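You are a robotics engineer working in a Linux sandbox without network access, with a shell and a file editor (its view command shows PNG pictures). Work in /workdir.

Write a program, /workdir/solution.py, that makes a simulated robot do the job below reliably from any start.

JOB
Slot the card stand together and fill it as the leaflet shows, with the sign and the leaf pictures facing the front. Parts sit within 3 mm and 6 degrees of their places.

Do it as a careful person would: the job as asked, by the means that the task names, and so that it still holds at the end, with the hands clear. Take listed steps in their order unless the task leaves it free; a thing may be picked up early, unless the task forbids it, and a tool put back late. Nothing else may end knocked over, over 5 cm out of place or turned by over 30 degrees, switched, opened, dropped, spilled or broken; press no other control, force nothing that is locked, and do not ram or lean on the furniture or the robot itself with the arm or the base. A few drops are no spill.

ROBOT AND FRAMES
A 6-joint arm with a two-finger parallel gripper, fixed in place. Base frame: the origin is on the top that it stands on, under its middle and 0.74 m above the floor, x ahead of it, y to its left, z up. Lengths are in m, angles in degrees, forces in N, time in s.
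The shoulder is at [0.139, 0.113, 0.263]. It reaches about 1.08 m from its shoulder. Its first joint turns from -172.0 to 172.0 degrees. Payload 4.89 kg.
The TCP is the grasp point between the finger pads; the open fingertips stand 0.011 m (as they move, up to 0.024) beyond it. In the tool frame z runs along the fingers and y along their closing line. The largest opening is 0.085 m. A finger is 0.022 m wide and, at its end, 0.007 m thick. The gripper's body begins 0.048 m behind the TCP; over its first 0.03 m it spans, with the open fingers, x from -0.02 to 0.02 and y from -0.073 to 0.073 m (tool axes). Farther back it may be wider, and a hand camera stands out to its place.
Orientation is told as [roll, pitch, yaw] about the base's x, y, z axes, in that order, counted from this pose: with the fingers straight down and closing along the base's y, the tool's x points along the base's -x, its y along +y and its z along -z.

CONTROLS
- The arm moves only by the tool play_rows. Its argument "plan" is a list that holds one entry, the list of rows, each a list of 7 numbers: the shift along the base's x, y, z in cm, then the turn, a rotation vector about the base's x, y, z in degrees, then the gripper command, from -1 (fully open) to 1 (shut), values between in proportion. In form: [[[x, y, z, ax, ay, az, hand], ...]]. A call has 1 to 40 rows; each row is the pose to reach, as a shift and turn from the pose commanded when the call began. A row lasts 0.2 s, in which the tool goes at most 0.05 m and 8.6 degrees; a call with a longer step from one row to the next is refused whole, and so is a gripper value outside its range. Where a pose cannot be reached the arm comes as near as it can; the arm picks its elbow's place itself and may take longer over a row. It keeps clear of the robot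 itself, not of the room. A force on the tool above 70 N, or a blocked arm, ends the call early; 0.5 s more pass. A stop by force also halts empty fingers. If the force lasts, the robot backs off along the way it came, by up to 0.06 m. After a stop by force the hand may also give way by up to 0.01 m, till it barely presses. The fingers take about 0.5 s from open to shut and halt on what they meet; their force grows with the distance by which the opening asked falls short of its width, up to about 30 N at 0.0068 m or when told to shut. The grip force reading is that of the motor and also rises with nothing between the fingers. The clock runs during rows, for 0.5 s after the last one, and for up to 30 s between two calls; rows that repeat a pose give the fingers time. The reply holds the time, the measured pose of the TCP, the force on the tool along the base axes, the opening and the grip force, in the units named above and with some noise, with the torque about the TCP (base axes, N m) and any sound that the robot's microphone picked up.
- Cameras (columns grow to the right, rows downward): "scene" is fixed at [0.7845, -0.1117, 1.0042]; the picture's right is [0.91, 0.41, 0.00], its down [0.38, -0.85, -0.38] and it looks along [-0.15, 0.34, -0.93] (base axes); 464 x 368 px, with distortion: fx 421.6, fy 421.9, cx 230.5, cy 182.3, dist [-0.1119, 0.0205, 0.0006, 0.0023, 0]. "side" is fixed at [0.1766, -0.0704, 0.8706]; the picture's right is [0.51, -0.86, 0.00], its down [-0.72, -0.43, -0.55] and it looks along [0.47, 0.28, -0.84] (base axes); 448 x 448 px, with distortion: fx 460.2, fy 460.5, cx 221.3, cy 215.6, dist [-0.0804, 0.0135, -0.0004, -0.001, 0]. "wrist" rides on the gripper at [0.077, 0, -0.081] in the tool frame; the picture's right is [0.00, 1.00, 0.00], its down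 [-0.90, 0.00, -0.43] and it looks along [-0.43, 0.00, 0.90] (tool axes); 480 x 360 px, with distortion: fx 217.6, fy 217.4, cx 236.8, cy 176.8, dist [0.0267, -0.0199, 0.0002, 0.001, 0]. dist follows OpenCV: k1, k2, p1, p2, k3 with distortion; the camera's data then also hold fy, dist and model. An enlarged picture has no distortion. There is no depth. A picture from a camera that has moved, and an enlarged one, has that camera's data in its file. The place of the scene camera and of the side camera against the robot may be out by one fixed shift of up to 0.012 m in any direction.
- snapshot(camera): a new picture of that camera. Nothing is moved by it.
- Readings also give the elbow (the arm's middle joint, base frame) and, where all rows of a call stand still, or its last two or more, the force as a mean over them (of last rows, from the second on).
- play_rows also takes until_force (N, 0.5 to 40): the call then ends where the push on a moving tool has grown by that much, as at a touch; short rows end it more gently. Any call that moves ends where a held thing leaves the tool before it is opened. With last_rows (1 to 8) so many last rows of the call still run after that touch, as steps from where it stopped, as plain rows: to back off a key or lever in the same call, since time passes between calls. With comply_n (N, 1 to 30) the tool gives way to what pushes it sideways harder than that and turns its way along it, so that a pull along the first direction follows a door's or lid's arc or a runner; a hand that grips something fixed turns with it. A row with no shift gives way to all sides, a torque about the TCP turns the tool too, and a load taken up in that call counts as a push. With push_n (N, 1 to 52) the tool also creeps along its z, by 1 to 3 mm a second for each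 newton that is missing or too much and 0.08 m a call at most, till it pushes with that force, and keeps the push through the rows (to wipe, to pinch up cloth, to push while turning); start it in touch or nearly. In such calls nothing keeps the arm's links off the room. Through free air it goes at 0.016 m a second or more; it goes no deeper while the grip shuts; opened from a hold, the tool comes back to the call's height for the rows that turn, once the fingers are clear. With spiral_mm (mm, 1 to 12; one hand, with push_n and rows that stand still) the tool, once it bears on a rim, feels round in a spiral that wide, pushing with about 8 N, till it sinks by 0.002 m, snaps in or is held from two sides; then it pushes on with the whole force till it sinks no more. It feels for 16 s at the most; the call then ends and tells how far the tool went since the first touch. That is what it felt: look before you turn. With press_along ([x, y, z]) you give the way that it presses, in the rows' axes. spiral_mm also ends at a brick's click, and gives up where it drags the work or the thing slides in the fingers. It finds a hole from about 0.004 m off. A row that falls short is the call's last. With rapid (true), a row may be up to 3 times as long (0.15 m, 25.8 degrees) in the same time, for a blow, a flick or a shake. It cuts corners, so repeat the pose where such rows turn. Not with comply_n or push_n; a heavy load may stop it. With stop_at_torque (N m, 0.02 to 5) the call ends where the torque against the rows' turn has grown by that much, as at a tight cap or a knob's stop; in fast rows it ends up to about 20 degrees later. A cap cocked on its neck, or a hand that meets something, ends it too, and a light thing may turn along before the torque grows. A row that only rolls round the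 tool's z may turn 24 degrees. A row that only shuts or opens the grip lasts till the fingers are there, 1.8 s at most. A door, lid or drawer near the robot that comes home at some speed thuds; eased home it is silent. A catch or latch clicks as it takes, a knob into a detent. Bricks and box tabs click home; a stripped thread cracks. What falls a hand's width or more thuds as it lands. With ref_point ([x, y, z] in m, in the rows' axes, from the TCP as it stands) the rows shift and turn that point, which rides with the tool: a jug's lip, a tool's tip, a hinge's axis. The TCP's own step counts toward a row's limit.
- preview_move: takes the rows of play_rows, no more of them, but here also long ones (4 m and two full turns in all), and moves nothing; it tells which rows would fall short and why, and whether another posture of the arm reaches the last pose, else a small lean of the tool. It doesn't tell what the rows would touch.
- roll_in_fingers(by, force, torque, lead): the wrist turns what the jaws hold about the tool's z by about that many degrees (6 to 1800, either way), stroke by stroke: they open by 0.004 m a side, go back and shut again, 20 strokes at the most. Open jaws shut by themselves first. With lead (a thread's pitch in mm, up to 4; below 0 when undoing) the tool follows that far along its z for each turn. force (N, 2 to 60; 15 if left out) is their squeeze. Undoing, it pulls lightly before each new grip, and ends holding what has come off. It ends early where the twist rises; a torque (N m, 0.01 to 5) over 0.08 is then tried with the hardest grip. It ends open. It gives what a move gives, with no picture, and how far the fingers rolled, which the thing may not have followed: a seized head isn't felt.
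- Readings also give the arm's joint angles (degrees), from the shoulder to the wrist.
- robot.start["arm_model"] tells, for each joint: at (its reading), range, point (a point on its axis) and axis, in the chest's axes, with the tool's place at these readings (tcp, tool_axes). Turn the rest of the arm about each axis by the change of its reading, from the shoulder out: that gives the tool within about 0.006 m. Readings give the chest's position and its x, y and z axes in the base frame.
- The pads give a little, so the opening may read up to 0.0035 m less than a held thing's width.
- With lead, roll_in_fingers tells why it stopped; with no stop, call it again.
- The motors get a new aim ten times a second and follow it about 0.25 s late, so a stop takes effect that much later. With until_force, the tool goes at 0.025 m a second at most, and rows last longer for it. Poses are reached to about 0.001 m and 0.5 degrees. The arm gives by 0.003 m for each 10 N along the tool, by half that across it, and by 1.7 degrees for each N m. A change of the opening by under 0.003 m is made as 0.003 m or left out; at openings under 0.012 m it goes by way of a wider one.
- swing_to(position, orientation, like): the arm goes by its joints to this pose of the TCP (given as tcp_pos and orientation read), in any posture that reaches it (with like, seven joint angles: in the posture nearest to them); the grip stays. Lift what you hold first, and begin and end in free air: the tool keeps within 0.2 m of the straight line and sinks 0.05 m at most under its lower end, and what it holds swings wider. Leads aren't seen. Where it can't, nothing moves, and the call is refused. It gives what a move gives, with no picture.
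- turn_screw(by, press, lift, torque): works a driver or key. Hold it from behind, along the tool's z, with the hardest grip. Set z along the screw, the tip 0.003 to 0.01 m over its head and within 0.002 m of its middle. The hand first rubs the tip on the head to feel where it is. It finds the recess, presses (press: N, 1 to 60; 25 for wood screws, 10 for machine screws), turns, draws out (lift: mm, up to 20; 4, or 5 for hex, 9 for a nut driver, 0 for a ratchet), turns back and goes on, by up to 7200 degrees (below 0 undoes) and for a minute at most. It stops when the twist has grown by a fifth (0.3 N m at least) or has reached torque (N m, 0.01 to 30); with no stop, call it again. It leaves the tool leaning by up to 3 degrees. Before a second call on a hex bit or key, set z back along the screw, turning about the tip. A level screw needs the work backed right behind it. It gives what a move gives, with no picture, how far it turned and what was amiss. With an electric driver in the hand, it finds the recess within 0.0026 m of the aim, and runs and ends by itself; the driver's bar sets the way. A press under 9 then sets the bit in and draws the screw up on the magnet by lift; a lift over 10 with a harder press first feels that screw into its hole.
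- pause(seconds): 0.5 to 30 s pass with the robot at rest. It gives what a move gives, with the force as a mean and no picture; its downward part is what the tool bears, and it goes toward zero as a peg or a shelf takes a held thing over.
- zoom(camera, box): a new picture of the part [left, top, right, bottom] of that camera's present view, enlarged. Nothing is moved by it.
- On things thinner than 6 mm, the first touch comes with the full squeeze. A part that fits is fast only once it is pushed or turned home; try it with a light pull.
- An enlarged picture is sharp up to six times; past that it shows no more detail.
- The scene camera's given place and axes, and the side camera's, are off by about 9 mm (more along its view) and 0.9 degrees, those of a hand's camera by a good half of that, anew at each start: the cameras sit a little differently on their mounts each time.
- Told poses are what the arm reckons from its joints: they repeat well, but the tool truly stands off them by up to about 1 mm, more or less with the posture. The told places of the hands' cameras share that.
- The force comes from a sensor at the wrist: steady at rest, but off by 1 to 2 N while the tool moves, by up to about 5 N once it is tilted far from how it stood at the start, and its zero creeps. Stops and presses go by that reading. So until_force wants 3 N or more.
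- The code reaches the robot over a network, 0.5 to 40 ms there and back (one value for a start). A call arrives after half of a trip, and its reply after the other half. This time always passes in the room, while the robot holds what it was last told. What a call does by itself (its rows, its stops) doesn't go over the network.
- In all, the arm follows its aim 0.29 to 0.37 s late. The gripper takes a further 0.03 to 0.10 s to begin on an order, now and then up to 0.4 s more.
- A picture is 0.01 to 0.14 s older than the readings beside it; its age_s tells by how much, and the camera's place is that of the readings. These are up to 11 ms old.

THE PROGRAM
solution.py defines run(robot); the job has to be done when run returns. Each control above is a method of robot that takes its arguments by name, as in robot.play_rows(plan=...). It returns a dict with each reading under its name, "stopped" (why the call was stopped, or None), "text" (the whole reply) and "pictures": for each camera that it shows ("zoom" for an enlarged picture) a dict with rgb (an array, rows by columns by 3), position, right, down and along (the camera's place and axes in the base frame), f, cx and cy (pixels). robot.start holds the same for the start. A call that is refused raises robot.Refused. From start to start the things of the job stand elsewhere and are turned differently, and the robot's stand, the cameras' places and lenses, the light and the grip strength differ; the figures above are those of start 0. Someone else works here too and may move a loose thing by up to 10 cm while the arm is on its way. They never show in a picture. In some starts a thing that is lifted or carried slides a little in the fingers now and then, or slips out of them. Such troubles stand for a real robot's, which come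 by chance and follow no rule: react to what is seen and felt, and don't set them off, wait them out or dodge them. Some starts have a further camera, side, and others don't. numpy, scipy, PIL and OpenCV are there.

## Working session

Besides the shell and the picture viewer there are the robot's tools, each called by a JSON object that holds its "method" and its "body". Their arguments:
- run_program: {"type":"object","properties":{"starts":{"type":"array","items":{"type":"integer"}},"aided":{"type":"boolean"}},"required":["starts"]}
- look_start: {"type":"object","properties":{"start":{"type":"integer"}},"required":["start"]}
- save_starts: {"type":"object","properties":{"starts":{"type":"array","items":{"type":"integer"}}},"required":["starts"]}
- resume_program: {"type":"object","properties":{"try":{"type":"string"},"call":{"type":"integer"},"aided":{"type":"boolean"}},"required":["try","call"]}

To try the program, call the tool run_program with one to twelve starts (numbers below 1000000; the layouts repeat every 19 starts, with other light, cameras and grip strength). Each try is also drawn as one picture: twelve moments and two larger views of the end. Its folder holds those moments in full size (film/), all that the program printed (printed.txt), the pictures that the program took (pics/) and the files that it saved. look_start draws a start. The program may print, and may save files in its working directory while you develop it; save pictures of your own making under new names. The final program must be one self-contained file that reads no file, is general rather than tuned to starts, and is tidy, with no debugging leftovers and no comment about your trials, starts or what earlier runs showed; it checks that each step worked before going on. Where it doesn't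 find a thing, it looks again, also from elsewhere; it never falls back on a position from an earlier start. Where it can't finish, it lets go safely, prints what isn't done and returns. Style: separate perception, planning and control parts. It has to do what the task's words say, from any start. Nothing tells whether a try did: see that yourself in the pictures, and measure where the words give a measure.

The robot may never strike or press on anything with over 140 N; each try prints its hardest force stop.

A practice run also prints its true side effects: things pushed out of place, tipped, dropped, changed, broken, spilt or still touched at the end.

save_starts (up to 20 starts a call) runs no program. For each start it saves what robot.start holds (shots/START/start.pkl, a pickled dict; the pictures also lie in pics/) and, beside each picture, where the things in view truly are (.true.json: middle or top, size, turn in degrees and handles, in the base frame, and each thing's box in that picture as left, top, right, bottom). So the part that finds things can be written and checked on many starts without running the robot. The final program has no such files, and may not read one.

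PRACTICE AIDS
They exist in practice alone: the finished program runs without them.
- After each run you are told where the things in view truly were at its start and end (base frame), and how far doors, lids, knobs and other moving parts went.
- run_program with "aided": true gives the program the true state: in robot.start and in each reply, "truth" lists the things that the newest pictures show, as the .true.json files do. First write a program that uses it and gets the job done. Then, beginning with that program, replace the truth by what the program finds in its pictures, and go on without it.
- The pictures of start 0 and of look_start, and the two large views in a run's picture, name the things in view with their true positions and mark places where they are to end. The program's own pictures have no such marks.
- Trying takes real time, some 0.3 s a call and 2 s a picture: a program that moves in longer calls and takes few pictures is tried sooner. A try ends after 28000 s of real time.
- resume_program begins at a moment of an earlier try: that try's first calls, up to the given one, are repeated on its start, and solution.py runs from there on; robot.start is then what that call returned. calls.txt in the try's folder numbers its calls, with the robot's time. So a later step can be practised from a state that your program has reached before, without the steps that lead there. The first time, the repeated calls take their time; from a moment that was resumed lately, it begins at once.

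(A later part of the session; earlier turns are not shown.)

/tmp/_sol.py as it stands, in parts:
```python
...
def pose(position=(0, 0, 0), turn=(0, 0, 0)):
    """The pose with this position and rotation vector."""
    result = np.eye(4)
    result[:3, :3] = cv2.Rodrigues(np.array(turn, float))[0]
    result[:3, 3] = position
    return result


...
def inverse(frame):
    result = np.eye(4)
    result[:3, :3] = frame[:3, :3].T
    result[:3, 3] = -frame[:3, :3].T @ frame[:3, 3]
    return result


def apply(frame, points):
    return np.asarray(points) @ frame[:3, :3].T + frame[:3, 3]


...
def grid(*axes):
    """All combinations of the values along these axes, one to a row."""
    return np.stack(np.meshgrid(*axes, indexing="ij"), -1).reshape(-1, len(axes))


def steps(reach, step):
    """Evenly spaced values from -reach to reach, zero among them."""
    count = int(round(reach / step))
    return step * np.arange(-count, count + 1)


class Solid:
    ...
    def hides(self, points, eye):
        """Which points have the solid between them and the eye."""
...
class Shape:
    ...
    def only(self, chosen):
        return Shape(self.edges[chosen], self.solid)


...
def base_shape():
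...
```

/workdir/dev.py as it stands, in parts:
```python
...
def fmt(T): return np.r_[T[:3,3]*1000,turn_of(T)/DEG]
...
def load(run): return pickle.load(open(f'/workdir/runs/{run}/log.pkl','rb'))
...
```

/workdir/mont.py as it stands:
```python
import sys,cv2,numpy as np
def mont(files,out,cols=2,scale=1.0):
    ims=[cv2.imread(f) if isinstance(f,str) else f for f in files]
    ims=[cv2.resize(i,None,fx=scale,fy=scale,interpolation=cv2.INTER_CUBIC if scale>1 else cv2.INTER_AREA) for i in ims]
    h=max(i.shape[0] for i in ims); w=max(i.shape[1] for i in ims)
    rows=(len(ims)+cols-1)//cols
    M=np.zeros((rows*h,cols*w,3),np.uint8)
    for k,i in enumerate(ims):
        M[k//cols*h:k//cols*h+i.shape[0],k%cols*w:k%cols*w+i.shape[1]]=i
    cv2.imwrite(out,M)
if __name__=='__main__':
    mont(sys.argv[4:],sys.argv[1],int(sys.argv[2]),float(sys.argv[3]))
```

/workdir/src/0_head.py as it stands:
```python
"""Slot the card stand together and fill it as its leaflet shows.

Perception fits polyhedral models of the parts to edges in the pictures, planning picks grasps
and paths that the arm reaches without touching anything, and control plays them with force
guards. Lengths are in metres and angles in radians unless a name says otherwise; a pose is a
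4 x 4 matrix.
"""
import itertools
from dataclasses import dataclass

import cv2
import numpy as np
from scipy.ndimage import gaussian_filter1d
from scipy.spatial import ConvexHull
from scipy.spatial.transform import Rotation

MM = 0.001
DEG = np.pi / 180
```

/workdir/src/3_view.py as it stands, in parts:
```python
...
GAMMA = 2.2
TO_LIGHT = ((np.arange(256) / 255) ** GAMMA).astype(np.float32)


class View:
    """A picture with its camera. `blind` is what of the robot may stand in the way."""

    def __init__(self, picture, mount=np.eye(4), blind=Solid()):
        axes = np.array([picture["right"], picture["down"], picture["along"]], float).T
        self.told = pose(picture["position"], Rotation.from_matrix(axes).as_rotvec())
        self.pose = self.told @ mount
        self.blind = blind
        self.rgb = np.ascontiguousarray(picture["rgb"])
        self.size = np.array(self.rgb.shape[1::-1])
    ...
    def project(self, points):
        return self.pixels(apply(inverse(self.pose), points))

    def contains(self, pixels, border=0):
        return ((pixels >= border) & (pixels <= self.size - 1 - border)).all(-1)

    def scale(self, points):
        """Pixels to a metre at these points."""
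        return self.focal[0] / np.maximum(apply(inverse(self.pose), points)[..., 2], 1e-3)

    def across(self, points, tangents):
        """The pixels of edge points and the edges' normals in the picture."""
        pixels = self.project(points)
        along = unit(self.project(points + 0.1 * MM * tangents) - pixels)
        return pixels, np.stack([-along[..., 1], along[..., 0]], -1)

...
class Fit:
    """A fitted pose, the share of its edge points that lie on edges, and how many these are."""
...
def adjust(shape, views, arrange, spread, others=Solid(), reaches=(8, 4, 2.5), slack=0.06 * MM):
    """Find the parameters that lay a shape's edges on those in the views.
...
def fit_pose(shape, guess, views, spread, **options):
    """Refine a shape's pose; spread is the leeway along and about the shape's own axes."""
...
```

```bash
cd /workdir/src; python3 - <<'EOF'
s=open('3_view.py').read()
s=s.replace('''TO_LIGHT = ((np.arange(256) / 255) ** GAMMA).astype(np.float32)
''','''DIRECTIONS = 12
COLOURS = {  # hue from and to in degrees, saturation from and to
    "wood": (6, 58, 0.14, 0.72), "red": (-22, 12, 0.5, 1), "yellow": (35, 62, 0.6, 1),
    "green": (70, 145, 0.28, 1), "purple": (255, 325, 0.28, 1), "teal": (150, 202, 0.27, 1)}
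''')
s=s.replace('''class View:
''','''def distance_to(mask):
    return cv2.distanceTransform((~mask).astype(np.uint8), cv2.DIST_L2, 3)


def direction_bin(normals):
    return np.round(np.arctan2(normals[..., 1], normals[..., 0]) * DIRECTIONS / np.pi).astype(int) % DIRECTIONS


class View:
''')
s=s.replace('''    def scale(self, points):''','''    def look_up(self, image, pixels):
        """The values of an image, or a stack of them, at the nearest pixels."""
        column, row = np.moveaxis(np.clip(np.round(pixels), 0, self.size - 1).astype(int), -1, 0)
        return image[..., row, column]

    @cached_property
    def hsv(self):
        return cv2.cvtColor(cv2.GaussianBlur(self.rgb.astype(np.float32) / 255, (0, 0), 0.7), cv2.COLOR_RGB2HSV)

    def coloured(self, colour):
        first, last, palest, deepest = COLOURS[colour]
        hue, saturation, value = np.moveaxis(self.hsv, -1, 0)
        return (((hue - first) % 360 < last - first) & (saturation >= palest)
                & (saturation <= deepest) & (value > 0.1))

    @cached_property
    def edge_distances(self):
        """For each direction, the distance in pixels to the nearest edge of a coloured thing."""
        smooth = cv2.GaussianBlur(self.rgb.astype(np.float32), (0, 0), 0.8)
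        slopes = np.stack([cv2.Sobel(smooth, cv2.CV_32F, 1, 0), cv2.Sobel(smooth, cv2.CV_32F, 0, 1)], -1)
        channel = (slopes ** 2).sum(-1).argmax(-1)
        slopes = np.take_along_axis(slopes, channel[..., None, None], 2)[:, :, 0]
        edges = cv2.Canny(slopes[..., 0].astype(np.int16), slopes[..., 1].astype(np.int16),
                          26, 44, L2gradient=True) > 0
        edges &= distance_to(np.any([self.coloured(colour) for colour in COLOURS], 0)) < 2.5
        bins = direction_bin(slopes)
        return np.array([distance_to(edges & ((bins - k + 1) % DIRECTIONS <= 2)) for k in range(DIRECTIONS)])

    @cached_property
    def open_sight(self):
        """Which pixels look past the robot."""
        coarse = grid(np.arange(3, self.size[1], 6), np.arange(3, self.size[0], 6))[:, ::-1]
        rays = np.c_[(coarse - self.centre) / self.focal, np.ones(len(coarse))]
        hidden = self.blind.hides(apply(self.pose, rays), self.eye).reshape(len(np.unique(coarse[:, 1])), -1)
        hidden = cv2.dilate(hidden.astype(np.uint8), np.ones((3, 3)))
        return cv2.resize(hidden, tuple(self.size), interpolation=cv2.INTER_NEAREST) == 0

    def sees(self, pixels):
        return self.contains(pixels, 2) & self.look_up(self.open_sight, pixels)

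    def scale(self, points):''')
open('3_view.py','w').write(s)
s=open('0_head.py').read()
s=s.replace("from dataclasses import dataclass\n","from dataclasses import dataclass\nfrom functools import cached_property\n")
open('0_head.py','w').write(s)
EOF
cat > 4_search.py <<'EOF'

# ======================================================================================
# Perception: searching
# ======================================================================================

def spread_out(shape, count):
    """That many of a shape's edge points, far from one another."""
    chosen, distances = [], np.linalg.norm(shape.points - shape.points.mean(0), axis=1)
    for _ in range(min(count, len(shape.points))):
        chosen.append(distances.argmax())
        away = np.linalg.norm(shape.points - shape.points[chosen[-1]], axis=1)
        distances = away if len(chosen) == 1 else np.minimum(distances, away)
    return shape.only(chosen)


def edge_scores(shape, frames, views, tolerance):
    """How well the shape's edges meet edges in the views at each of these poses, from 0 to 1."""
    total, seen = np.zeros(len(frames)), np.zeros(len(frames))
    for first in range(0, len(frames), 4000):
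        part = slice(first, first + 4000)
        turns = frames[part, :3, :3].transpose(0, 2, 1)
        points, tangents = shape.points @ turns + frames[part, None, :3, 3], shape.tangents @ turns
        for view in views:
            pixels, normals = view.across(points, tangents)
            column, row = np.moveaxis(np.clip(np.round(pixels), 0, view.size - 1).astype(int), -1, 0)
            misses = view.edge_distances[direction_bin(normals), row, column]
            shown = view.sees(pixels)
            total[part] += (shown / (1 + (misses / (1 + tolerance * view.scale(points))) ** 2)).sum(1)
            seen[part] += shown.sum(1)
    return total / np.maximum(seen, len(shape.points))


def best_distinct(frames, scores, count, distance, angle):
    """The best-scoring poses, leaving out any that is close to a better one."""
    chosen, scores = [], scores.copy()
    while len(chosen) < count and len(scores) and scores.max() > 0:
        best = frames[scores.argmax()]
        chosen.append(best)
        near = np.linalg.norm(frames[:, :3, 3] - best[:3, 3], axis=1) < distance
        alike = np.einsum("nij,ij->n", frames[:, :3, :3], best[:3, :3]) > 1 + 2 * np.cos(angle)
        scores[near & alike] = 0
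    return chosen


def search_ground(shape, colour, views, ground, extent, yaws, count, cell=3 * MM):
    """The likeliest poses of a shape that rests on the plane `ground`, within +-extent on it.

    Places where the shape's upper edges would not fall on edges of its colour are ruled out
    first; the rest are ranked by their edges.
    """
    upper = shape.only((shape.normals[..., 2].max(1) > 0.99) & (abs(shape.tangents[:, 2]) < 0.01))
    probes = spread_out(upper, 12).points
    border = int(np.linalg.norm(probes[:, :2], axis=1).max() / cell) + 2
    xs, ys = (steps(reach + border * cell, cell) for reach in extent)
    likely = {}
    for height in np.unique(probes[:, 2].round(3)):
        points = apply(ground, grid(xs, ys, [height]))
        votes, voters = np.zeros((2, len(points)))
        for view in views:
            pixels = view.project(points)
            misses = np.maximum(view.edge_distances.min(0), distance_to(view.coloured(colour)))
            shown = view.sees(pixels)
            votes += shown & (view.look_up(misses, pixels) < 1.5 + 1.3 * cell * view.scale(points))
            voters += shown
        likely[height] = (votes > 0.55 * voters).reshape(len(xs), len(ys))
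    frames, tallies = [], []
    for yaw in yaws:
        turned = pose(turn=[0, 0, yaw])
        shifts = np.round(apply(turned, probes)[:, :2] / cell).astype(int) + border
        tally = sum(likely[height][i:len(xs) - 2 * border + i, j:len(ys) - 2 * border + j].astype(np.int8)
                    for (i, j), height in zip(shifts, probes[:, 2].round(3)))
        i, j = np.nonzero(tally >= 0.7 * len(probes))
        found = np.repeat(turned[None], len(i), 0)
        found[:, 0, 3], found[:, 1, 3] = xs[i + border], ys[j + border]
        frames.append(found)
        tallies.append(tally[i, j])
    frames = ground @ np.concatenate(frames)[np.argsort(-np.concatenate(tallies), kind="stable")[:60000]]
    rough = edge_scores(spread_out(upper, 20), frames, views, cell)
    frames = frames[np.argsort(-rough)[:4000]]
    scores = edge_scores(spread_out(upper, 90), frames, views, 0.6 * cell)
    return best_distinct(frames, scores, count, 12 * MM, 15 * DEG)


def calibrate(shape, guess, views):
    """How the hand camera sits on its mount, from views of one level shape; and the shape's fit."""
    def arrange(values, view):
        return guess @ pose(values[:3], [0, 0, values[3]]), view.told @ mount @ pose(values[4:7], values[7:])

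    mount = inverse(views[0].told) @ views[0].pose
    spread = [20 * MM] * 3 + [3 * DEG] + [8 * MM] * 3 + [1 * DEG] * 3
    values, support, count = adjust(shape, views, arrange, spread, slack=0.12 * MM)
    return mount @ pose(values[4:7], values[7:]), Fit(arrange(values, views[0])[0], support, count)

EOF
cd ..; cat > t4.py <<'EOF'
from dev import *
import json,time
B=base_shape()
FLAT=[10*MM,10*MM,10*MM,.01,.01,.08]
for k in range(19):
    s=pickle.load(open(f'shots/{k}/start.pkl','rb')); t=time.time()
    v=View(s['pictures']['scene'])
    tr=[t for t in json.load(open(f'shots/{k}/pics/000_scene.true.json'))['things'] if t['name']=='stand base'][0]
    c=search_ground(B,'wood',[v],pose([.55,0,.009]),(.55,.9),np.arange(0,360,4)*DEG,6,cell=4*MM)
    F=sorted([fit_pose(B,g,[v],FLAT,reaches=(4,2.5)) for g in c],key=lambda f:-f.support*min(f.count,150))
    print(k,round(time.time()-t,1),fmt(F[0].pose)-[tr['centre'][0]*1000,tr['centre'][1]*1000,9,0,0,tr['yaw']],[(round(float(f.support),2),f.count) for f in F[:4]])
EOF
python3 t4.py
```

```text
0 1.5 [ 12.52 -17.15  -5.18  -0.61   0.09   0.33] [(0.99, 93), (0.66, 72), (0.69, 65), (0.58, 73)]
1 1.0 [ 4.95 -0.24  3.73  0.18  0.24  0.22] [(1.0, 118), (0.87, 103), (0.83, 98), (0.66, 97)]
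2 1.0 [ 12.36 -30.05   6.94  -0.39   0.45  -0.86] [(1.0, 94), (0.99, 93), (0.86, 81), (0.76, 71)]
3 0.9 [  0.89   9.08 -11.22   0.34   0.11  -0.06] [(0.92, 108), (0.88, 104), (0.82, 90), (0.75, 89)]
4 1.1 [-17.72 -11.35 -26.02  -0.6    0.45  -1.2 ] [(1.0, 134), (0.83, 111), (0.78, 104), (0.77, 102)]
5 0.8 [ 32.45  31.14 -19.68   0.28  -0.3   91.39] [(0.83, 91), (0.78, 92), (0.76, 84), (0.7, 83)]
6 0.7 [ -9.44   4.69  22.41   0.36  -0.54 179.81] [(0.85, 80), (0.59, 88), (0.6, 87), (0.62, 84)]
7 0.8 [ 12.81 -15.12 -13.64   0.1    0.03  -0.72] [(0.86, 102), (0.75, 89), (0.71, 84), (0.69, 82)]
8 0.8 [ 2.56 -1.78 -4.38  0.04  0.08  0.48] [(1.0, 126), (0.83, 104), (0.82, 102), (0.81, 101)]
9 0.7 [ 3.47 -2.6   0.23  0.14  0.15  0.18] [(1.0, 118), (0.83, 98), (0.82, 90), (0.82, 90)]
10 1.1 [-0.48 12.68  5.81 -0.43 -0.39  0.43] [(1.0, 94), (1.0, 94), (0.86, 81), (0.77, 72)]
11 0.9 [26.36  0.71 12.63  0.03  0.36 -0.77] [(1.0, 94), (0.82, 77), (0.71, 67), (0.7, 66)]
12 1.3 [-10.14  -9.33   3.63  -0.26   0.35  -0.41] [(1.0, 94), (1.0, 94), (0.74, 70), (0.71, 67)]
13 1.0 [-16.09  -3.02 -12.12  -0.61   0.26  -0.2 ] [(1.0, 94), (0.82, 77), (0.61, 91), (0.77, 72)]
14 0.9 [ 17.03  -0.05 -10.27  -0.43   0.22  -0.2 ] [(0.99, 93), (0.85, 80), (0.64, 94), (0.61, 89)]
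15 0.9 [13.97  7.77  8.69 -0.19  0.44 -1.84] [(1.0, 94), (1.0, 94), (0.86, 81), (0.79, 74)]
16 0.7 [18.68  0.99 12.67  0.13 -0.13 -0.27] [(1.0, 118), (0.88, 104), (0.8, 75), (0.7, 83)]
17 0.7 [ -4.65 -28.58   3.02   0.1    0.01   0.74] [(0.94, 111), (0.82, 97), (0.85, 93), (0.78, 86)]
18 0.9 [ 8.22 -0.98  7.56  0.01 -0.    0.52] [(0.82, 117), (0.75, 107), (0.75, 106), (0.72, 102)]
```

```bash
cd /workdir && ls && wc -l src/* && cat src/0_head.py src/1_geometry.py src/2_kit.py
```

```text
cal1.py
cal2.py
cal3.py
dev.py
devfit.py
explib.py
he0.npy
mont.py
pics
r1.py
rec.py
runs
shots
solution.py
src
start0
t1.py
t2.py
t3.py
t4.py
   20 src/0_head.py
  169 src/1_geometry.py
  104 src/2_kit.py
  207 src/3_view.py
   93 src/4_search.py
   90 src/5_plan.py
   48 src/6_control.py
  731 total
"""Slot the card stand together and fill it as its leaflet shows.

Perception fits polyhedral models of the parts to edges in the pictures, planning picks grasps
and paths that the arm reaches without touching anything, and control plays them with force
guards. Lengths are in metres and angles in radians unless a name says otherwise; a pose is a
4 x 4 matrix.
"""
import itertools
from dataclasses import dataclass
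from functools import cached_property

import cv2
import numpy as np
from scipy.ndimage import gaussian_filter1d
from scipy.spatial import ConvexHull
from scipy.spatial.transform import Rotation

MM = 0.001
DEG = np.pi / 180


# ======================================================================================
# Geometry
# ======================================================================================

def pose(position=(0, 0, 0), turn=(0, 0, 0)):
    """The pose with this position and rotation vector."""
    result = np.eye(4)
    result[:3, :3] = cv2.Rodrigues(np.array(turn, float))[0]
    result[:3, 3] = position
    return result


def shifted(frame, shift):
    """A pose moved along the axes that it is given in."""
    return pose(shift) @ frame


def inverse(frame):
    result = np.eye(4)
    result[:3, :3] = frame[:3, :3].T
    result[:3, 3] = -frame[:3, :3].T @ frame[:3, 3]
    return result


def apply(frame, points):
    return np.asarray(points) @ frame[:3, :3].T + frame[:3, 3]


def turn_of(frame):
    return Rotation.from_matrix(frame[:3, :3]).as_rotvec()


def yaw_of(frame):
    return np.arctan2(frame[1, 0], frame[0, 0])


def gap(first, second):
    """Distance and angle between two poses."""
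    change = inverse(first) @ second
    return np.linalg.norm(change[:3, 3]), np.linalg.norm(turn_of(change))


def blend(first, second, share):
    """The pose that share of the way from one pose to another."""
    result = pose(turn=share * turn_of(second @ inverse(first))) @ first
    result[:3, 3] = first[:3, 3] + share * (second[:3, 3] - first[:3, 3])
    return result


def unit(vectors):
    return vectors / np.maximum(np.linalg.norm(vectors, axis=-1, keepdims=True), 1e-12)


def grid(*axes):
    """All combinations of the values along these axes, one to a row."""
    return np.stack(np.meshgrid(*axes, indexing="ij"), -1).reshape(-1, len(axes))


def steps(reach, step):
    """Evenly spaced values from -reach to reach, zero among them."""
    count = int(round(reach / step))
    return step * np.arange(-count, count + 1)


class Solid:
    """A union of convex pieces, each a set of half spaces (normal, offset)."""
    PLANES = 12

    def __init__(self, planes=None):
        self.planes = np.zeros((0, self.PLANES, 4)) if planes is None else planes

    @classmethod
    def hull(cls, points):
        planes = np.unique(ConvexHull(points).equations.round(7), axis=0)
        return cls(np.resize(planes, (cls.PLANES, 4))[None])

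    @classmethod
    def box(cls, low, high):
        return cls.hull(grid(*zip(low, high)))

    @classmethod
    def union(cls, solids):
        return cls(np.concatenate([cls().planes] + [solid.planes for solid in solids]))

    def at(self, frame):
        normals = self.planes[..., :3] @ frame[:3, :3].T
        offsets = self.planes[..., 3] - normals @ frame[:3, 3]
        return Solid(np.concatenate([normals, offsets[..., None]], -1))

    def heights(self, points):
        """How far each point lies outside each plane of each piece."""
        return np.tensordot(points, self.planes[..., :3], (-1, -1)) + self.planes[..., 3]

    def clearance(self, points):
        """A lower bound on each point's distance from the solid; negative inside it."""
        return self.heights(points).max(-1).min(-1, initial=np.inf)

    def hides(self, points, eye):
        """Which points have the solid between them and the eye."""
        start, end = self.heights(points), self.heights(eye)
        crossing = start / np.where(abs(start - end) < 1e-12, 1e-12, start - end)
        enters = np.where(start > 0, np.where(end > 0, 2, crossing), 0).max(-1)
        leaves = np.where((start <= 0) & (end > 0), crossing, 1).min(-1)
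        return (enters < leaves).any(-1)


class Shape:
    """Points on a part's edges, and the solid that the part fills.

    For each point, `edges` holds its place, the edge's direction, the normals of the two faces
    that meet there, and the vectors that span these two faces.
    """

    def __init__(self, edges, solid):
        self.edges, self.solid = edges, solid
        self.points, self.tangents = edges[:, 0], edges[:, 1]
        self.normals, self.spans = edges[:, 2:4], edges[:, 4:6]

    @classmethod
    def union(cls, shapes):
        return cls(np.concatenate([shape.edges for shape in shapes]),
                   Solid.union(shape.solid for shape in shapes))

    def at(self, frame):
        edges = self.edges @ frame[:3, :3].T
        edges[:, 0] += frame[:3, 3]
        return Shape(edges, self.solid.at(frame))

    def only(self, chosen):
        return Shape(self.edges[chosen], self.solid)


def edge_points(start, end, normals, spans):
    """Rows of Shape.edges along one straight edge."""
    length = np.linalg.norm(end - start)
    count = int(np.clip(length / (3.5 * MM), 4, 24)) if length > 4 * MM else 0
    rim = 1.5 * MM / length
    return [[start + share * (end - start), unit(end - start), *normals, *spans]
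            for share in np.linspace(rim, 1 - rim, count)]


def plate(outline, thickness):
    """A plate in the x-z plane with this anticlockwise outline, which has no overhangs in z."""
    corners = np.array([[x, 0, z] for x, z in outline], float)
    across = np.array([0, thickness, 0])
    runs = np.roll(corners, -1, 0) - corners
    outward = unit(np.cross([0, 1, 0], runs))
    edges = []
    for i, corner in enumerate(corners):
        for face in (-1, 1):
            start = corner + face * across / 2
            edges += edge_points(start, start + runs[i], [outward[i], face * unit(across)],
                                 [-face * across, -10 * MM * outward[i]])
        if np.cross(runs[i - 1], runs[i])[1] < 0:
            edges += edge_points(corner - across / 2, corner + across / 2,
                                 [outward[i - 1], outward[i]], [-runs[i - 1], runs[i]])
    cuts = np.unique(corners[abs(runs[:, 0]) < 1e-9, 0].round(7))
    pieces = []
    for left, right in zip(cuts, cuts[1:]):
        column = []
        for corner, run in zip(corners, runs):
            low, high = sorted([corner[0], corner[0] + run[0]])
            if min(high, right) - max(low, left) > 1e-6:
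                column += [corner + run * (x - corner[0]) / run[0]
                           for x in (max(low, left), min(high, right))]
        pieces.append(Solid.hull(np.vstack([column - across / 2, column + across / 2])))
    return Shape(np.array(edges), Solid.union(pieces))


# ======================================================================================
# The kit and its leaflet
# ======================================================================================
# A part's own frame lies at the middle of its foot with z up. Sides, rails and boxes run along
# their x; a side rises toward +x, and the front of the base, a rail or a box is at -y.

PLY = 6 * MM
BASE_WIDTH, BASE_DEPTH, BASE_HEIGHT = 160 * MM, 163 * MM, 30 * MM
SLOT_WIDTH = 6.5 * MM
SLOT_PLAY = 0.35 * MM
SIDE_OFFSET, SIDE_SETBACK = 36 * MM, 6 * MM
SIDE_LENGTH, SIDE_HEIGHT = 130 * MM, 132 * MM
TABS = ((-50.5 * MM, -32.5 * MM), (14.5 * MM, 50.5 * MM))
TAB_DEPTH = 11 * MM
FIRST_NOTCH, STEP_RUN, STEP_RISE = -53 * MM, 26 * MM, 20 * MM
NOTCH_FLOOR, NOTCH_DEPTH, NOTCH_WIDTH = 20 * MM, 12 * MM, 6.7 * MM
LEAD_IN = 1.5 * MM
RAIL_LENGTH, RAIL_HEIGHT, RAIL_CORNER, RAIL_NOTCH = 136 * MM, 60 * MM, 5 * MM, 8 * MM
BOX_LENGTH, BOX_THICKNESS, BOX_HEIGHT = 108 * MM, 15 * MM, 78 * MM
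HOLDER_HEIGHT = 16 * MM


def base_shape():
    up = np.array([0, 0, 1.0])
    half = np.array([BASE_WIDTH / 2, BASE_DEPTH / 2])
    rims = [(-half, half, 9 * MM, 1)]
    for x, (front, back) in itertools.product((-SIDE_OFFSET, SIDE_OFFSET), TABS):
        rims.append(([x - SLOT_WIDTH / 2, SIDE_SETBACK + front - SLOT_PLAY],
                     [x + SLOT_WIDTH / 2, SIDE_SETBACK + back + SLOT_PLAY], 0, -1))
    edges = []
    for low, high, rounding, outside in rims:
        corners = np.array([[low[0], low[1], BASE_HEIGHT], [high[0], low[1], BASE_HEIGHT],
                            [high[0], high[1], BASE_HEIGHT], [low[0], high[1], BASE_HEIGHT]])
        for start, end in zip(corners, np.roll(corners, -1, 0)):
            along = unit(end - start)
            wall = outside * np.cross(along, up)
            edges += edge_points(start + rounding * along, end - rounding * along,
                                 [up, wall], [-20 * MM * wall, -20 * MM * up])
    return Shape(np.array(edges), Solid.box([*-half, 0], [*half, BASE_HEIGHT]))


def side_shape():
    end = SIDE_LENGTH / 2
    outline = [(-end, TAB_DEPTH)]
    for front, back in TABS:
        outline += [(front, TAB_DEPTH), (front, 0), (back, 0), (back, TAB_DEPTH)]
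    outline += [(end, TAB_DEPTH), (end, SIDE_HEIGHT)]
    for level in range(4, -1, -1):
        front = FIRST_NOTCH + level * STEP_RUN - NOTCH_WIDTH / 2
        back = front + NOTCH_WIDTH
        floor = NOTCH_FLOOR + level * STEP_RISE
        low, high = floor + NOTCH_DEPTH, floor + NOTCH_DEPTH + STEP_RISE
        outline += [(back + LEAD_IN, high), (back, high - LEAD_IN), (back, floor),
                    (front, floor), (front, low - LEAD_IN), (front - LEAD_IN, low)]
    return plate(outline + [(-end, NOTCH_FLOOR + NOTCH_DEPTH)], PLY)


def rail_shape():
    end = RAIL_LENGTH / 2
    outline = [(-end, 0)]
    for middle in (-SIDE_OFFSET, SIDE_OFFSET):
        left, right = middle - NOTCH_WIDTH / 2, middle + NOTCH_WIDTH / 2
        outline += [(left, 0), (left, RAIL_NOTCH), (right, RAIL_NOTCH), (right, 0)]
    outline += [(end, 0), (end, RAIL_HEIGHT - RAIL_CORNER), (end - RAIL_CORNER, RAIL_HEIGHT),
                (RAIL_CORNER - end, RAIL_HEIGHT), (-end, RAIL_HEIGHT - RAIL_CORNER)]
    return plate(outline, PLY)


def box_shape():
    end = BOX_LENGTH / 2
    return plate([(-end, 0), (end, 0), (end, BOX_HEIGHT), (-end, BOX_HEIGHT)], BOX_THICKNESS)


# ======================================================================================
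# The hand
# ======================================================================================

FULL_OPENING = 85 * MM
FINGERS_DOWN = np.diag([-1.0, 1, -1, 1])
CAMERA_PLACE, CAMERA_SLANT = np.array([77, 0, -81]) * MM, 25.5 * DEG


def fingertip(opening):
    """How far the fingertips stand beyond the TCP."""
    return 24 * MM - 13 * MM * (opening / FULL_OPENING) ** 2.6


def finger_hulls(opening):
    """Corner points of the fingers' convex pieces in the tool frame."""
    def band(half_width, inner, outer, *heights):
        return MM * grid([-half_width, half_width], [inner, outer], heights)

    pad, tip = opening / 2 / MM, fingertip(opening) / MM
    pieces = [band(11.5, pad, pad + 8, tip - 38, tip),
              band(8, pad + 7, pad + 15, tip - 42, tip - 9),
              np.vstack([band(14, pad + 7, pad + 28, tip - 39), band(14, 52, 66 + pad / 5, -55)]),
              np.vstack([band(20, pad + 3, pad + 21, tip - 42), band(20, 5, 22, -70)])]
    return [piece * [1, side, 1] for piece in pieces for side in (-1, 1)]


def finger_solid(opening):
    return Solid.union(Solid.hull(piece) for piece in finger_hulls(opening))
```

```bash
cd /workdir && cat src/3_view.py src/4_search.py
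```

```text
# ======================================================================================
# Perception: pictures and model fitting
# ======================================================================================

GAMMA = 2.2
DIRECTIONS = 12
COLOURS = {  # hue from and to in degrees, saturation from and to
    "wood": (6, 58, 0.14, 0.72), "red": (-22, 12, 0.5, 1), "yellow": (35, 62, 0.6, 1),
    "green": (70, 145, 0.28, 1), "purple": (255, 325, 0.28, 1), "teal": (150, 202, 0.27, 1)}


def distance_to(mask):
    return cv2.distanceTransform((~mask).astype(np.uint8), cv2.DIST_L2, 3)


def direction_bin(normals):
    return np.round(np.arctan2(normals[..., 1], normals[..., 0]) * DIRECTIONS / np.pi).astype(int) % DIRECTIONS


class View:
    """A picture with its camera. `blind` is what of the robot may stand in the way."""

    def __init__(self, picture, mount=np.eye(4), blind=Solid()):
        axes = np.array([picture["right"], picture["down"], picture["along"]], float).T
        self.told = pose(picture["position"], Rotation.from_matrix(axes).as_rotvec())
        self.pose = self.told @ mount
        self.blind = blind
        self.rgb = np.ascontiguousarray(picture["rgb"])
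        self.size = np.array(self.rgb.shape[1::-1])
        self.focal = np.array([picture["f"], picture.get("fy", picture["f"])], float)
        self.centre = np.array([picture["cx"], picture["cy"]], float)
        self.lens = np.array(picture.get("dist", np.zeros(5)), float)

    @property
    def eye(self):
        return self.pose[:3, 3]

    def pixels(self, seen):
        """Where points given in the camera's own frame lie in the picture."""
        flat = np.clip(seen[..., :2] / np.maximum(seen[..., 2:], 1e-4), -1.6, 1.6)
        if self.lens.any():
            k1, k2, p1, p2, k3 = self.lens
            x, y = flat[..., 0], flat[..., 1]
            r2 = np.minimum(x * x + y * y, 2.2)
            scale = 1 + r2 * (k1 + r2 * (k2 + r2 * k3))
            flat = np.stack([x * scale + 2 * p1 * x * y + p2 * (r2 + 2 * x * x),
                             y * scale + 2 * p2 * x * y + p1 * (r2 + 2 * y * y)], -1)
        return flat * self.focal + self.centre

    def project(self, points):
        return self.pixels(apply(inverse(self.pose), points))

    def contains(self, pixels, border=0):
        return ((pixels >= border) & (pixels <= self.size - 1 - border)).all(-1)

    def look_up(self, image, pixels):
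        """The values of an image, or a stack of them, at the nearest pixels."""
        column, row = np.moveaxis(np.clip(np.round(pixels), 0, self.size - 1).astype(int), -1, 0)
        return image[..., row, column]

    @cached_property
    def hsv(self):
        return cv2.cvtColor(cv2.GaussianBlur(self.rgb.astype(np.float32) / 255, (0, 0), 0.7), cv2.COLOR_RGB2HSV)

    def coloured(self, colour):
        first, last, palest, deepest = COLOURS[colour]
        hue, saturation, value = np.moveaxis(self.hsv, -1, 0)
        return (((hue - first) % 360 < last - first) & (saturation >= palest)
                & (saturation <= deepest) & (value > 0.1))

    @cached_property
    def edge_distances(self):
        """For each direction, the distance in pixels to the nearest edge of a coloured thing."""
        smooth = cv2.GaussianBlur(self.rgb.astype(np.float32), (0, 0), 0.8)
        slopes = np.stack([cv2.Sobel(smooth, cv2.CV_32F, 1, 0), cv2.Sobel(smooth, cv2.CV_32F, 0, 1)], -1)
        channel = (slopes ** 2).sum(-1).argmax(-1)
        slopes = np.take_along_axis(slopes, channel[..., None, None], 2)[:, :, 0]
        edges = cv2.Canny(slopes[..., 0].astype(np.int16), slopes[..., 1].astype(np.int16),
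                          26, 44, L2gradient=True) > 0
        edges &= distance_to(np.any([self.coloured(colour) for colour in COLOURS], 0)) < 2.5
        bins = direction_bin(slopes)
        return np.array([distance_to(edges & ((bins - k + 1) % DIRECTIONS <= 2)) for k in range(DIRECTIONS)])

    @cached_property
    def open_sight(self):
        """Which pixels look past the robot."""
        coarse = grid(np.arange(3, self.size[1], 6), np.arange(3, self.size[0], 6))[:, ::-1]
        rays = np.c_[(coarse - self.centre) / self.focal, np.ones(len(coarse))]
        hidden = self.blind.hides(apply(self.pose, rays), self.eye).reshape(len(np.unique(coarse[:, 1])), -1)
        hidden = cv2.dilate(hidden.astype(np.uint8), np.ones((3, 3)))
        return cv2.resize(hidden, tuple(self.size), interpolation=cv2.INTER_NEAREST) == 0

    def sees(self, pixels):
        return self.contains(pixels, 2) & self.look_up(self.open_sight, pixels)

    def scale(self, points):
        """Pixels to a metre at these points."""
        return self.focal[0] / np.maximum(apply(inverse(self.pose), points)[..., 2], 1e-3)

    def across(self, points, tangents):
        """The pixels of edge points and the edges' normals in the picture."""
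        pixels = self.project(points)
        along = unit(self.project(points + 0.1 * MM * tangents) - pixels)
        return pixels, np.stack([-along[..., 1], along[..., 0]], -1)

    def visible(self, shape, others=Solid()):
        """Which of a placed shape's edge points show as edges of their own."""
        pixels, normals = self.across(shape.points, shape.tangents)
        sight = unit(self.eye - shape.points)
        facing = np.einsum("nfk,nk->nf", shape.normals, sight) > 0
        widths = abs(np.einsum("nfk,nk->nf", self.project(shape.points[:, None] + shape.spans)
                               - pixels[:, None], normals))
        crowded = facing.all(1) & (widths.min(1) < 3)
        end_on = abs((shape.tangents * sight).sum(1)) > 0.992
        shown = facing.any(1) & ~crowded & ~end_on & self.contains(pixels, 4)
        lifted = shape.points[shown] + 0.3 * MM * shape.normals[shown].sum(1)
        shown[shown] = ~Solid.union([shape.solid, others, self.blind]).hides(lifted, self.eye)
        return shown

    def find_edges(self, pixels, normals, reach):
        """Offsets along the normals to the nearest clear edge within reach; NaN if there is none."""
        spacing, flank = 0.5, 5
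        half = int(np.ceil(reach / spacing)) + flank + 1
        offsets = spacing * np.arange(-half, half + 1)
        line = pixels[:, None] + offsets[:, None] * normals[:, None]
        along = np.stack([normals[:, 1], -normals[:, 0]], -1)[:, None]
        image = self.rgb.astype(np.float32)
        profile = np.mean([cv2.remap(image, (line + k * along).astype(np.float32), None,
                                     cv2.INTER_LINEAR, borderMode=cv2.BORDER_REPLICATE)
                           for k in (-1, 0, 1)], 0)
        slope = np.linalg.norm(gaussian_filter1d(profile, 1.6, axis=1, order=1), axis=2) / spacing
        peaks = (slope >= np.roll(slope, 1, 1)) & (slope > np.roll(slope, -1, 1))
        peaks &= (slope > 3) & (abs(offsets) <= reach)
        merit = peaks * np.sqrt(slope) * np.exp(-(offsets / reach) ** 2)
        best = np.clip(merit.argmax(1), flank, 2 * half - flank)
        window = best[:, None] + np.arange(-flank, flank + 1)
        light = (profile[np.arange(len(best))[:, None], window] / 255) ** GAMMA
        step = light[:, -1] - light[:, 0]
        risen = np.einsum("nsc,nc->ns", light - light[:, :1], step) / ((step ** 2).sum(1)[:, None] + 1e-9)
        correction = spacing * (flank + 0.5 - np.clip(risen, -0.2, 1.2).sum(1))
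        return np.where(peaks.any(1), offsets[best] + np.clip(correction, -1, 1), np.nan)


@dataclass
class Fit:
    """A fitted pose, the share of its edge points that lie on edges, and how many these are."""
    pose: np.ndarray
    support: float
    count: int


def adjust(shape, views, arrange, spread, others=Solid(), reaches=(8, 4, 2.5), slack=0.06 * MM):
    """Find the parameters that lay a shape's edges on those in the views.

    arrange(parameters, view) gives the poses of the shape and of the camera. The parameters
    begin at zero and are expected within `spread`; `slack` is how well model and views agree.
    Returns them with the share and the number of the edge points that were confirmed.
    """
    spread = np.asarray(spread, float)
    parameters = np.zeros(len(spread))
    confirmed = np.zeros(0, bool)

    def misses(values):
        result = []
        for view, points, targets, normals, _ in matches:
            part, camera = arrange(values, view)
            result.append(((view.pixels(apply(inverse(camera) @ part, points)) - targets) * normals).sum(1))
        return np.concatenate(result)

    for reach in reaches:
        matches = []
        for view in views:
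            part, view.pose = arrange(parameters, view)
            placed = shape.at(part)
            shown = view.visible(placed, others)
            if shown.any():
                pixels, normals = view.across(placed.points[shown], placed.tangents[shown])
                noise = np.hypot(0.35, slack * view.scale(placed.points[shown]))
                offsets = view.find_edges(pixels, normals, max(reach, 2.5 * np.median(noise)))
                matches.append((view, shape.points[shown], pixels + offsets[:, None] * normals, normals, noise))
        if not matches:
            break
        noise = np.concatenate([match[-1] for match in matches])
        for narrowing in (1, 0.7, 0.5, 0.5):
            errors = misses(parameters)
            found = np.isfinite(errors)
            slopes = np.stack([(misses(parameters + 1e-5 * axis) - errors) / 1e-5
                               for axis in np.eye(len(spread))], 1)[found]
            limit = np.maximum(3.5 * noise, 1.5 * narrowing * reach)[found]
            weights = np.maximum(1 - (errors[found] / limit) ** 2, 0) ** 2 / noise[found] ** 2 / 4
            parameters -= np.linalg.solve(slopes.T * weights @ slopes + np.diag(spread ** -2),
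                                          slopes.T * weights @ errors[found] + parameters / spread ** 2)
        confirmed = abs(misses(parameters)) < 2.5 * noise
    for view in views:
        view.pose = arrange(parameters, view)[1]
    return parameters, confirmed.sum() / max(len(confirmed), 1), int(confirmed.sum())


def fit_pose(shape, guess, views, spread, **options):
    """Refine a shape's pose; spread is the leeway along and about the shape's own axes."""
    def arrange(values, view):
        return guess @ pose(values[:3], values[3:]), view.pose

    values, support, count = adjust(shape, views, arrange, spread, **options)
    return Fit(guess @ pose(values[:3], values[3:]), support, count)


# ======================================================================================
# Perception: searching
# ======================================================================================

def spread_out(shape, count):
    """That many of a shape's edge points, far from one another."""
    chosen, distances = [], np.linalg.norm(shape.points - shape.points.mean(0), axis=1)
    for _ in range(min(count, len(shape.points))):
        chosen.append(distances.argmax())
        away = np.linalg.norm(shape.points - shape.points[chosen[-1]], axis=1)
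        distances = away if len(chosen) == 1 else np.minimum(distances, away)
    return shape.only(chosen)


def edge_scores(shape, frames, views, tolerance):
    """How well the shape's edges meet edges in the views at each of these poses, from 0 to 1."""
    total, seen = np.zeros(len(frames)), np.zeros(len(frames))
    for first in range(0, len(frames), 4000):
        part = slice(first, first + 4000)
        turns = frames[part, :3, :3].transpose(0, 2, 1)
        points, tangents = shape.points @ turns + frames[part, None, :3, 3], shape.tangents @ turns
        for view in views:
            pixels, normals = view.across(points, tangents)
            column, row = np.moveaxis(np.clip(np.round(pixels), 0, view.size - 1).astype(int), -1, 0)
            misses = view.edge_distances[direction_bin(normals), row, column]
            shown = view.sees(pixels)
            total[part] += (shown / (1 + (misses / (1 + tolerance * view.scale(points))) ** 2)).sum(1)
            seen[part] += shown.sum(1)
    return total / np.maximum(seen, len(shape.points))


def best_distinct(frames, scores, count, distance, angle):
    """The best-scoring poses, leaving out any that is close to a better one."""
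    chosen, scores = [], scores.copy()
    while len(chosen) < count and len(scores) and scores.max() > 0:
        best = frames[scores.argmax()]
        chosen.append(best)
        near = np.linalg.norm(frames[:, :3, 3] - best[:3, 3], axis=1) < distance
        alike = np.einsum("nij,ij->n", frames[:, :3, :3], best[:3, :3]) > 1 + 2 * np.cos(angle)
        scores[near & alike] = 0
    return chosen


def search_ground(shape, colour, views, ground, extent, yaws, count, cell=3 * MM):
    """The likeliest poses of a shape that rests on the plane `ground`, within +-extent on it.

    Places where the shape's upper edges would not fall on edges of its colour are ruled out
    first; the rest are ranked by their edges.
    """
    upper = shape.only((shape.normals[..., 2].max(1) > 0.99) & (abs(shape.tangents[:, 2]) < 0.01))
    probes = spread_out(upper, 12).points
    border = int(np.linalg.norm(probes[:, :2], axis=1).max() / cell) + 2
    xs, ys = (steps(reach + border * cell, cell) for reach in extent)
    likely = {}
    for height in np.unique(probes[:, 2].round(3)):
        points = apply(ground, grid(xs, ys, [height]))
        votes, voters = np.zeros((2, len(points)))
        for view in views:
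            pixels = view.project(points)
            misses = np.maximum(view.edge_distances.min(0), distance_to(view.coloured(colour)))
            shown = view.sees(pixels)
            votes += shown & (view.look_up(misses, pixels) < 1.5 + 1.3 * cell * view.scale(points))
            voters += shown
        likely[height] = (votes > 0.55 * voters).reshape(len(xs), len(ys))
    frames, tallies = [], []
    for yaw in yaws:
        turned = pose(turn=[0, 0, yaw])
        shifts = np.round(apply(turned, probes)[:, :2] / cell).astype(int) + border
        tally = sum(likely[height][i:len(xs) - 2 * border + i, j:len(ys) - 2 * border + j].astype(np.int8)
                    for (i, j), height in zip(shifts, probes[:, 2].round(3)))
        i, j = np.nonzero(tally >= 0.7 * len(probes))
        found = np.repeat(turned[None], len(i), 0)
        found[:, 0, 3], found[:, 1, 3] = xs[i + border], ys[j + border]
        frames.append(found)
        tallies.append(tally[i, j])
    frames = ground @ np.concatenate(frames)[np.argsort(-np.concatenate(tallies), kind="stable")[:60000]]
    rough = edge_scores(spread_out(upper, 20), frames, views, cell)
    frames = frames[np.argsort(-rough)[:4000]]
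    scores = edge_scores(spread_out(upper, 90), frames, views, 0.6 * cell)
    return best_distinct(frames, scores, count, 12 * MM, 15 * DEG)


def calibrate(shape, guess, views):
    """How the hand camera sits on its mount, from views of one level shape; and the shape's fit."""
    def arrange(values, view):
        return guess @ pose(values[:3], [0, 0, values[3]]), view.told @ mount @ pose(values[4:7], values[7:])

    mount = inverse(views[0].told) @ views[0].pose
    spread = [20 * MM] * 3 + [3 * DEG] + [8 * MM] * 3 + [1 * DEG] * 3
    values, support, count = adjust(shape, views, arrange, spread, slack=0.12 * MM)
    return mount @ pose(values[4:7], values[7:]), Fit(arrange(values, views[0])[0], support, count)
```

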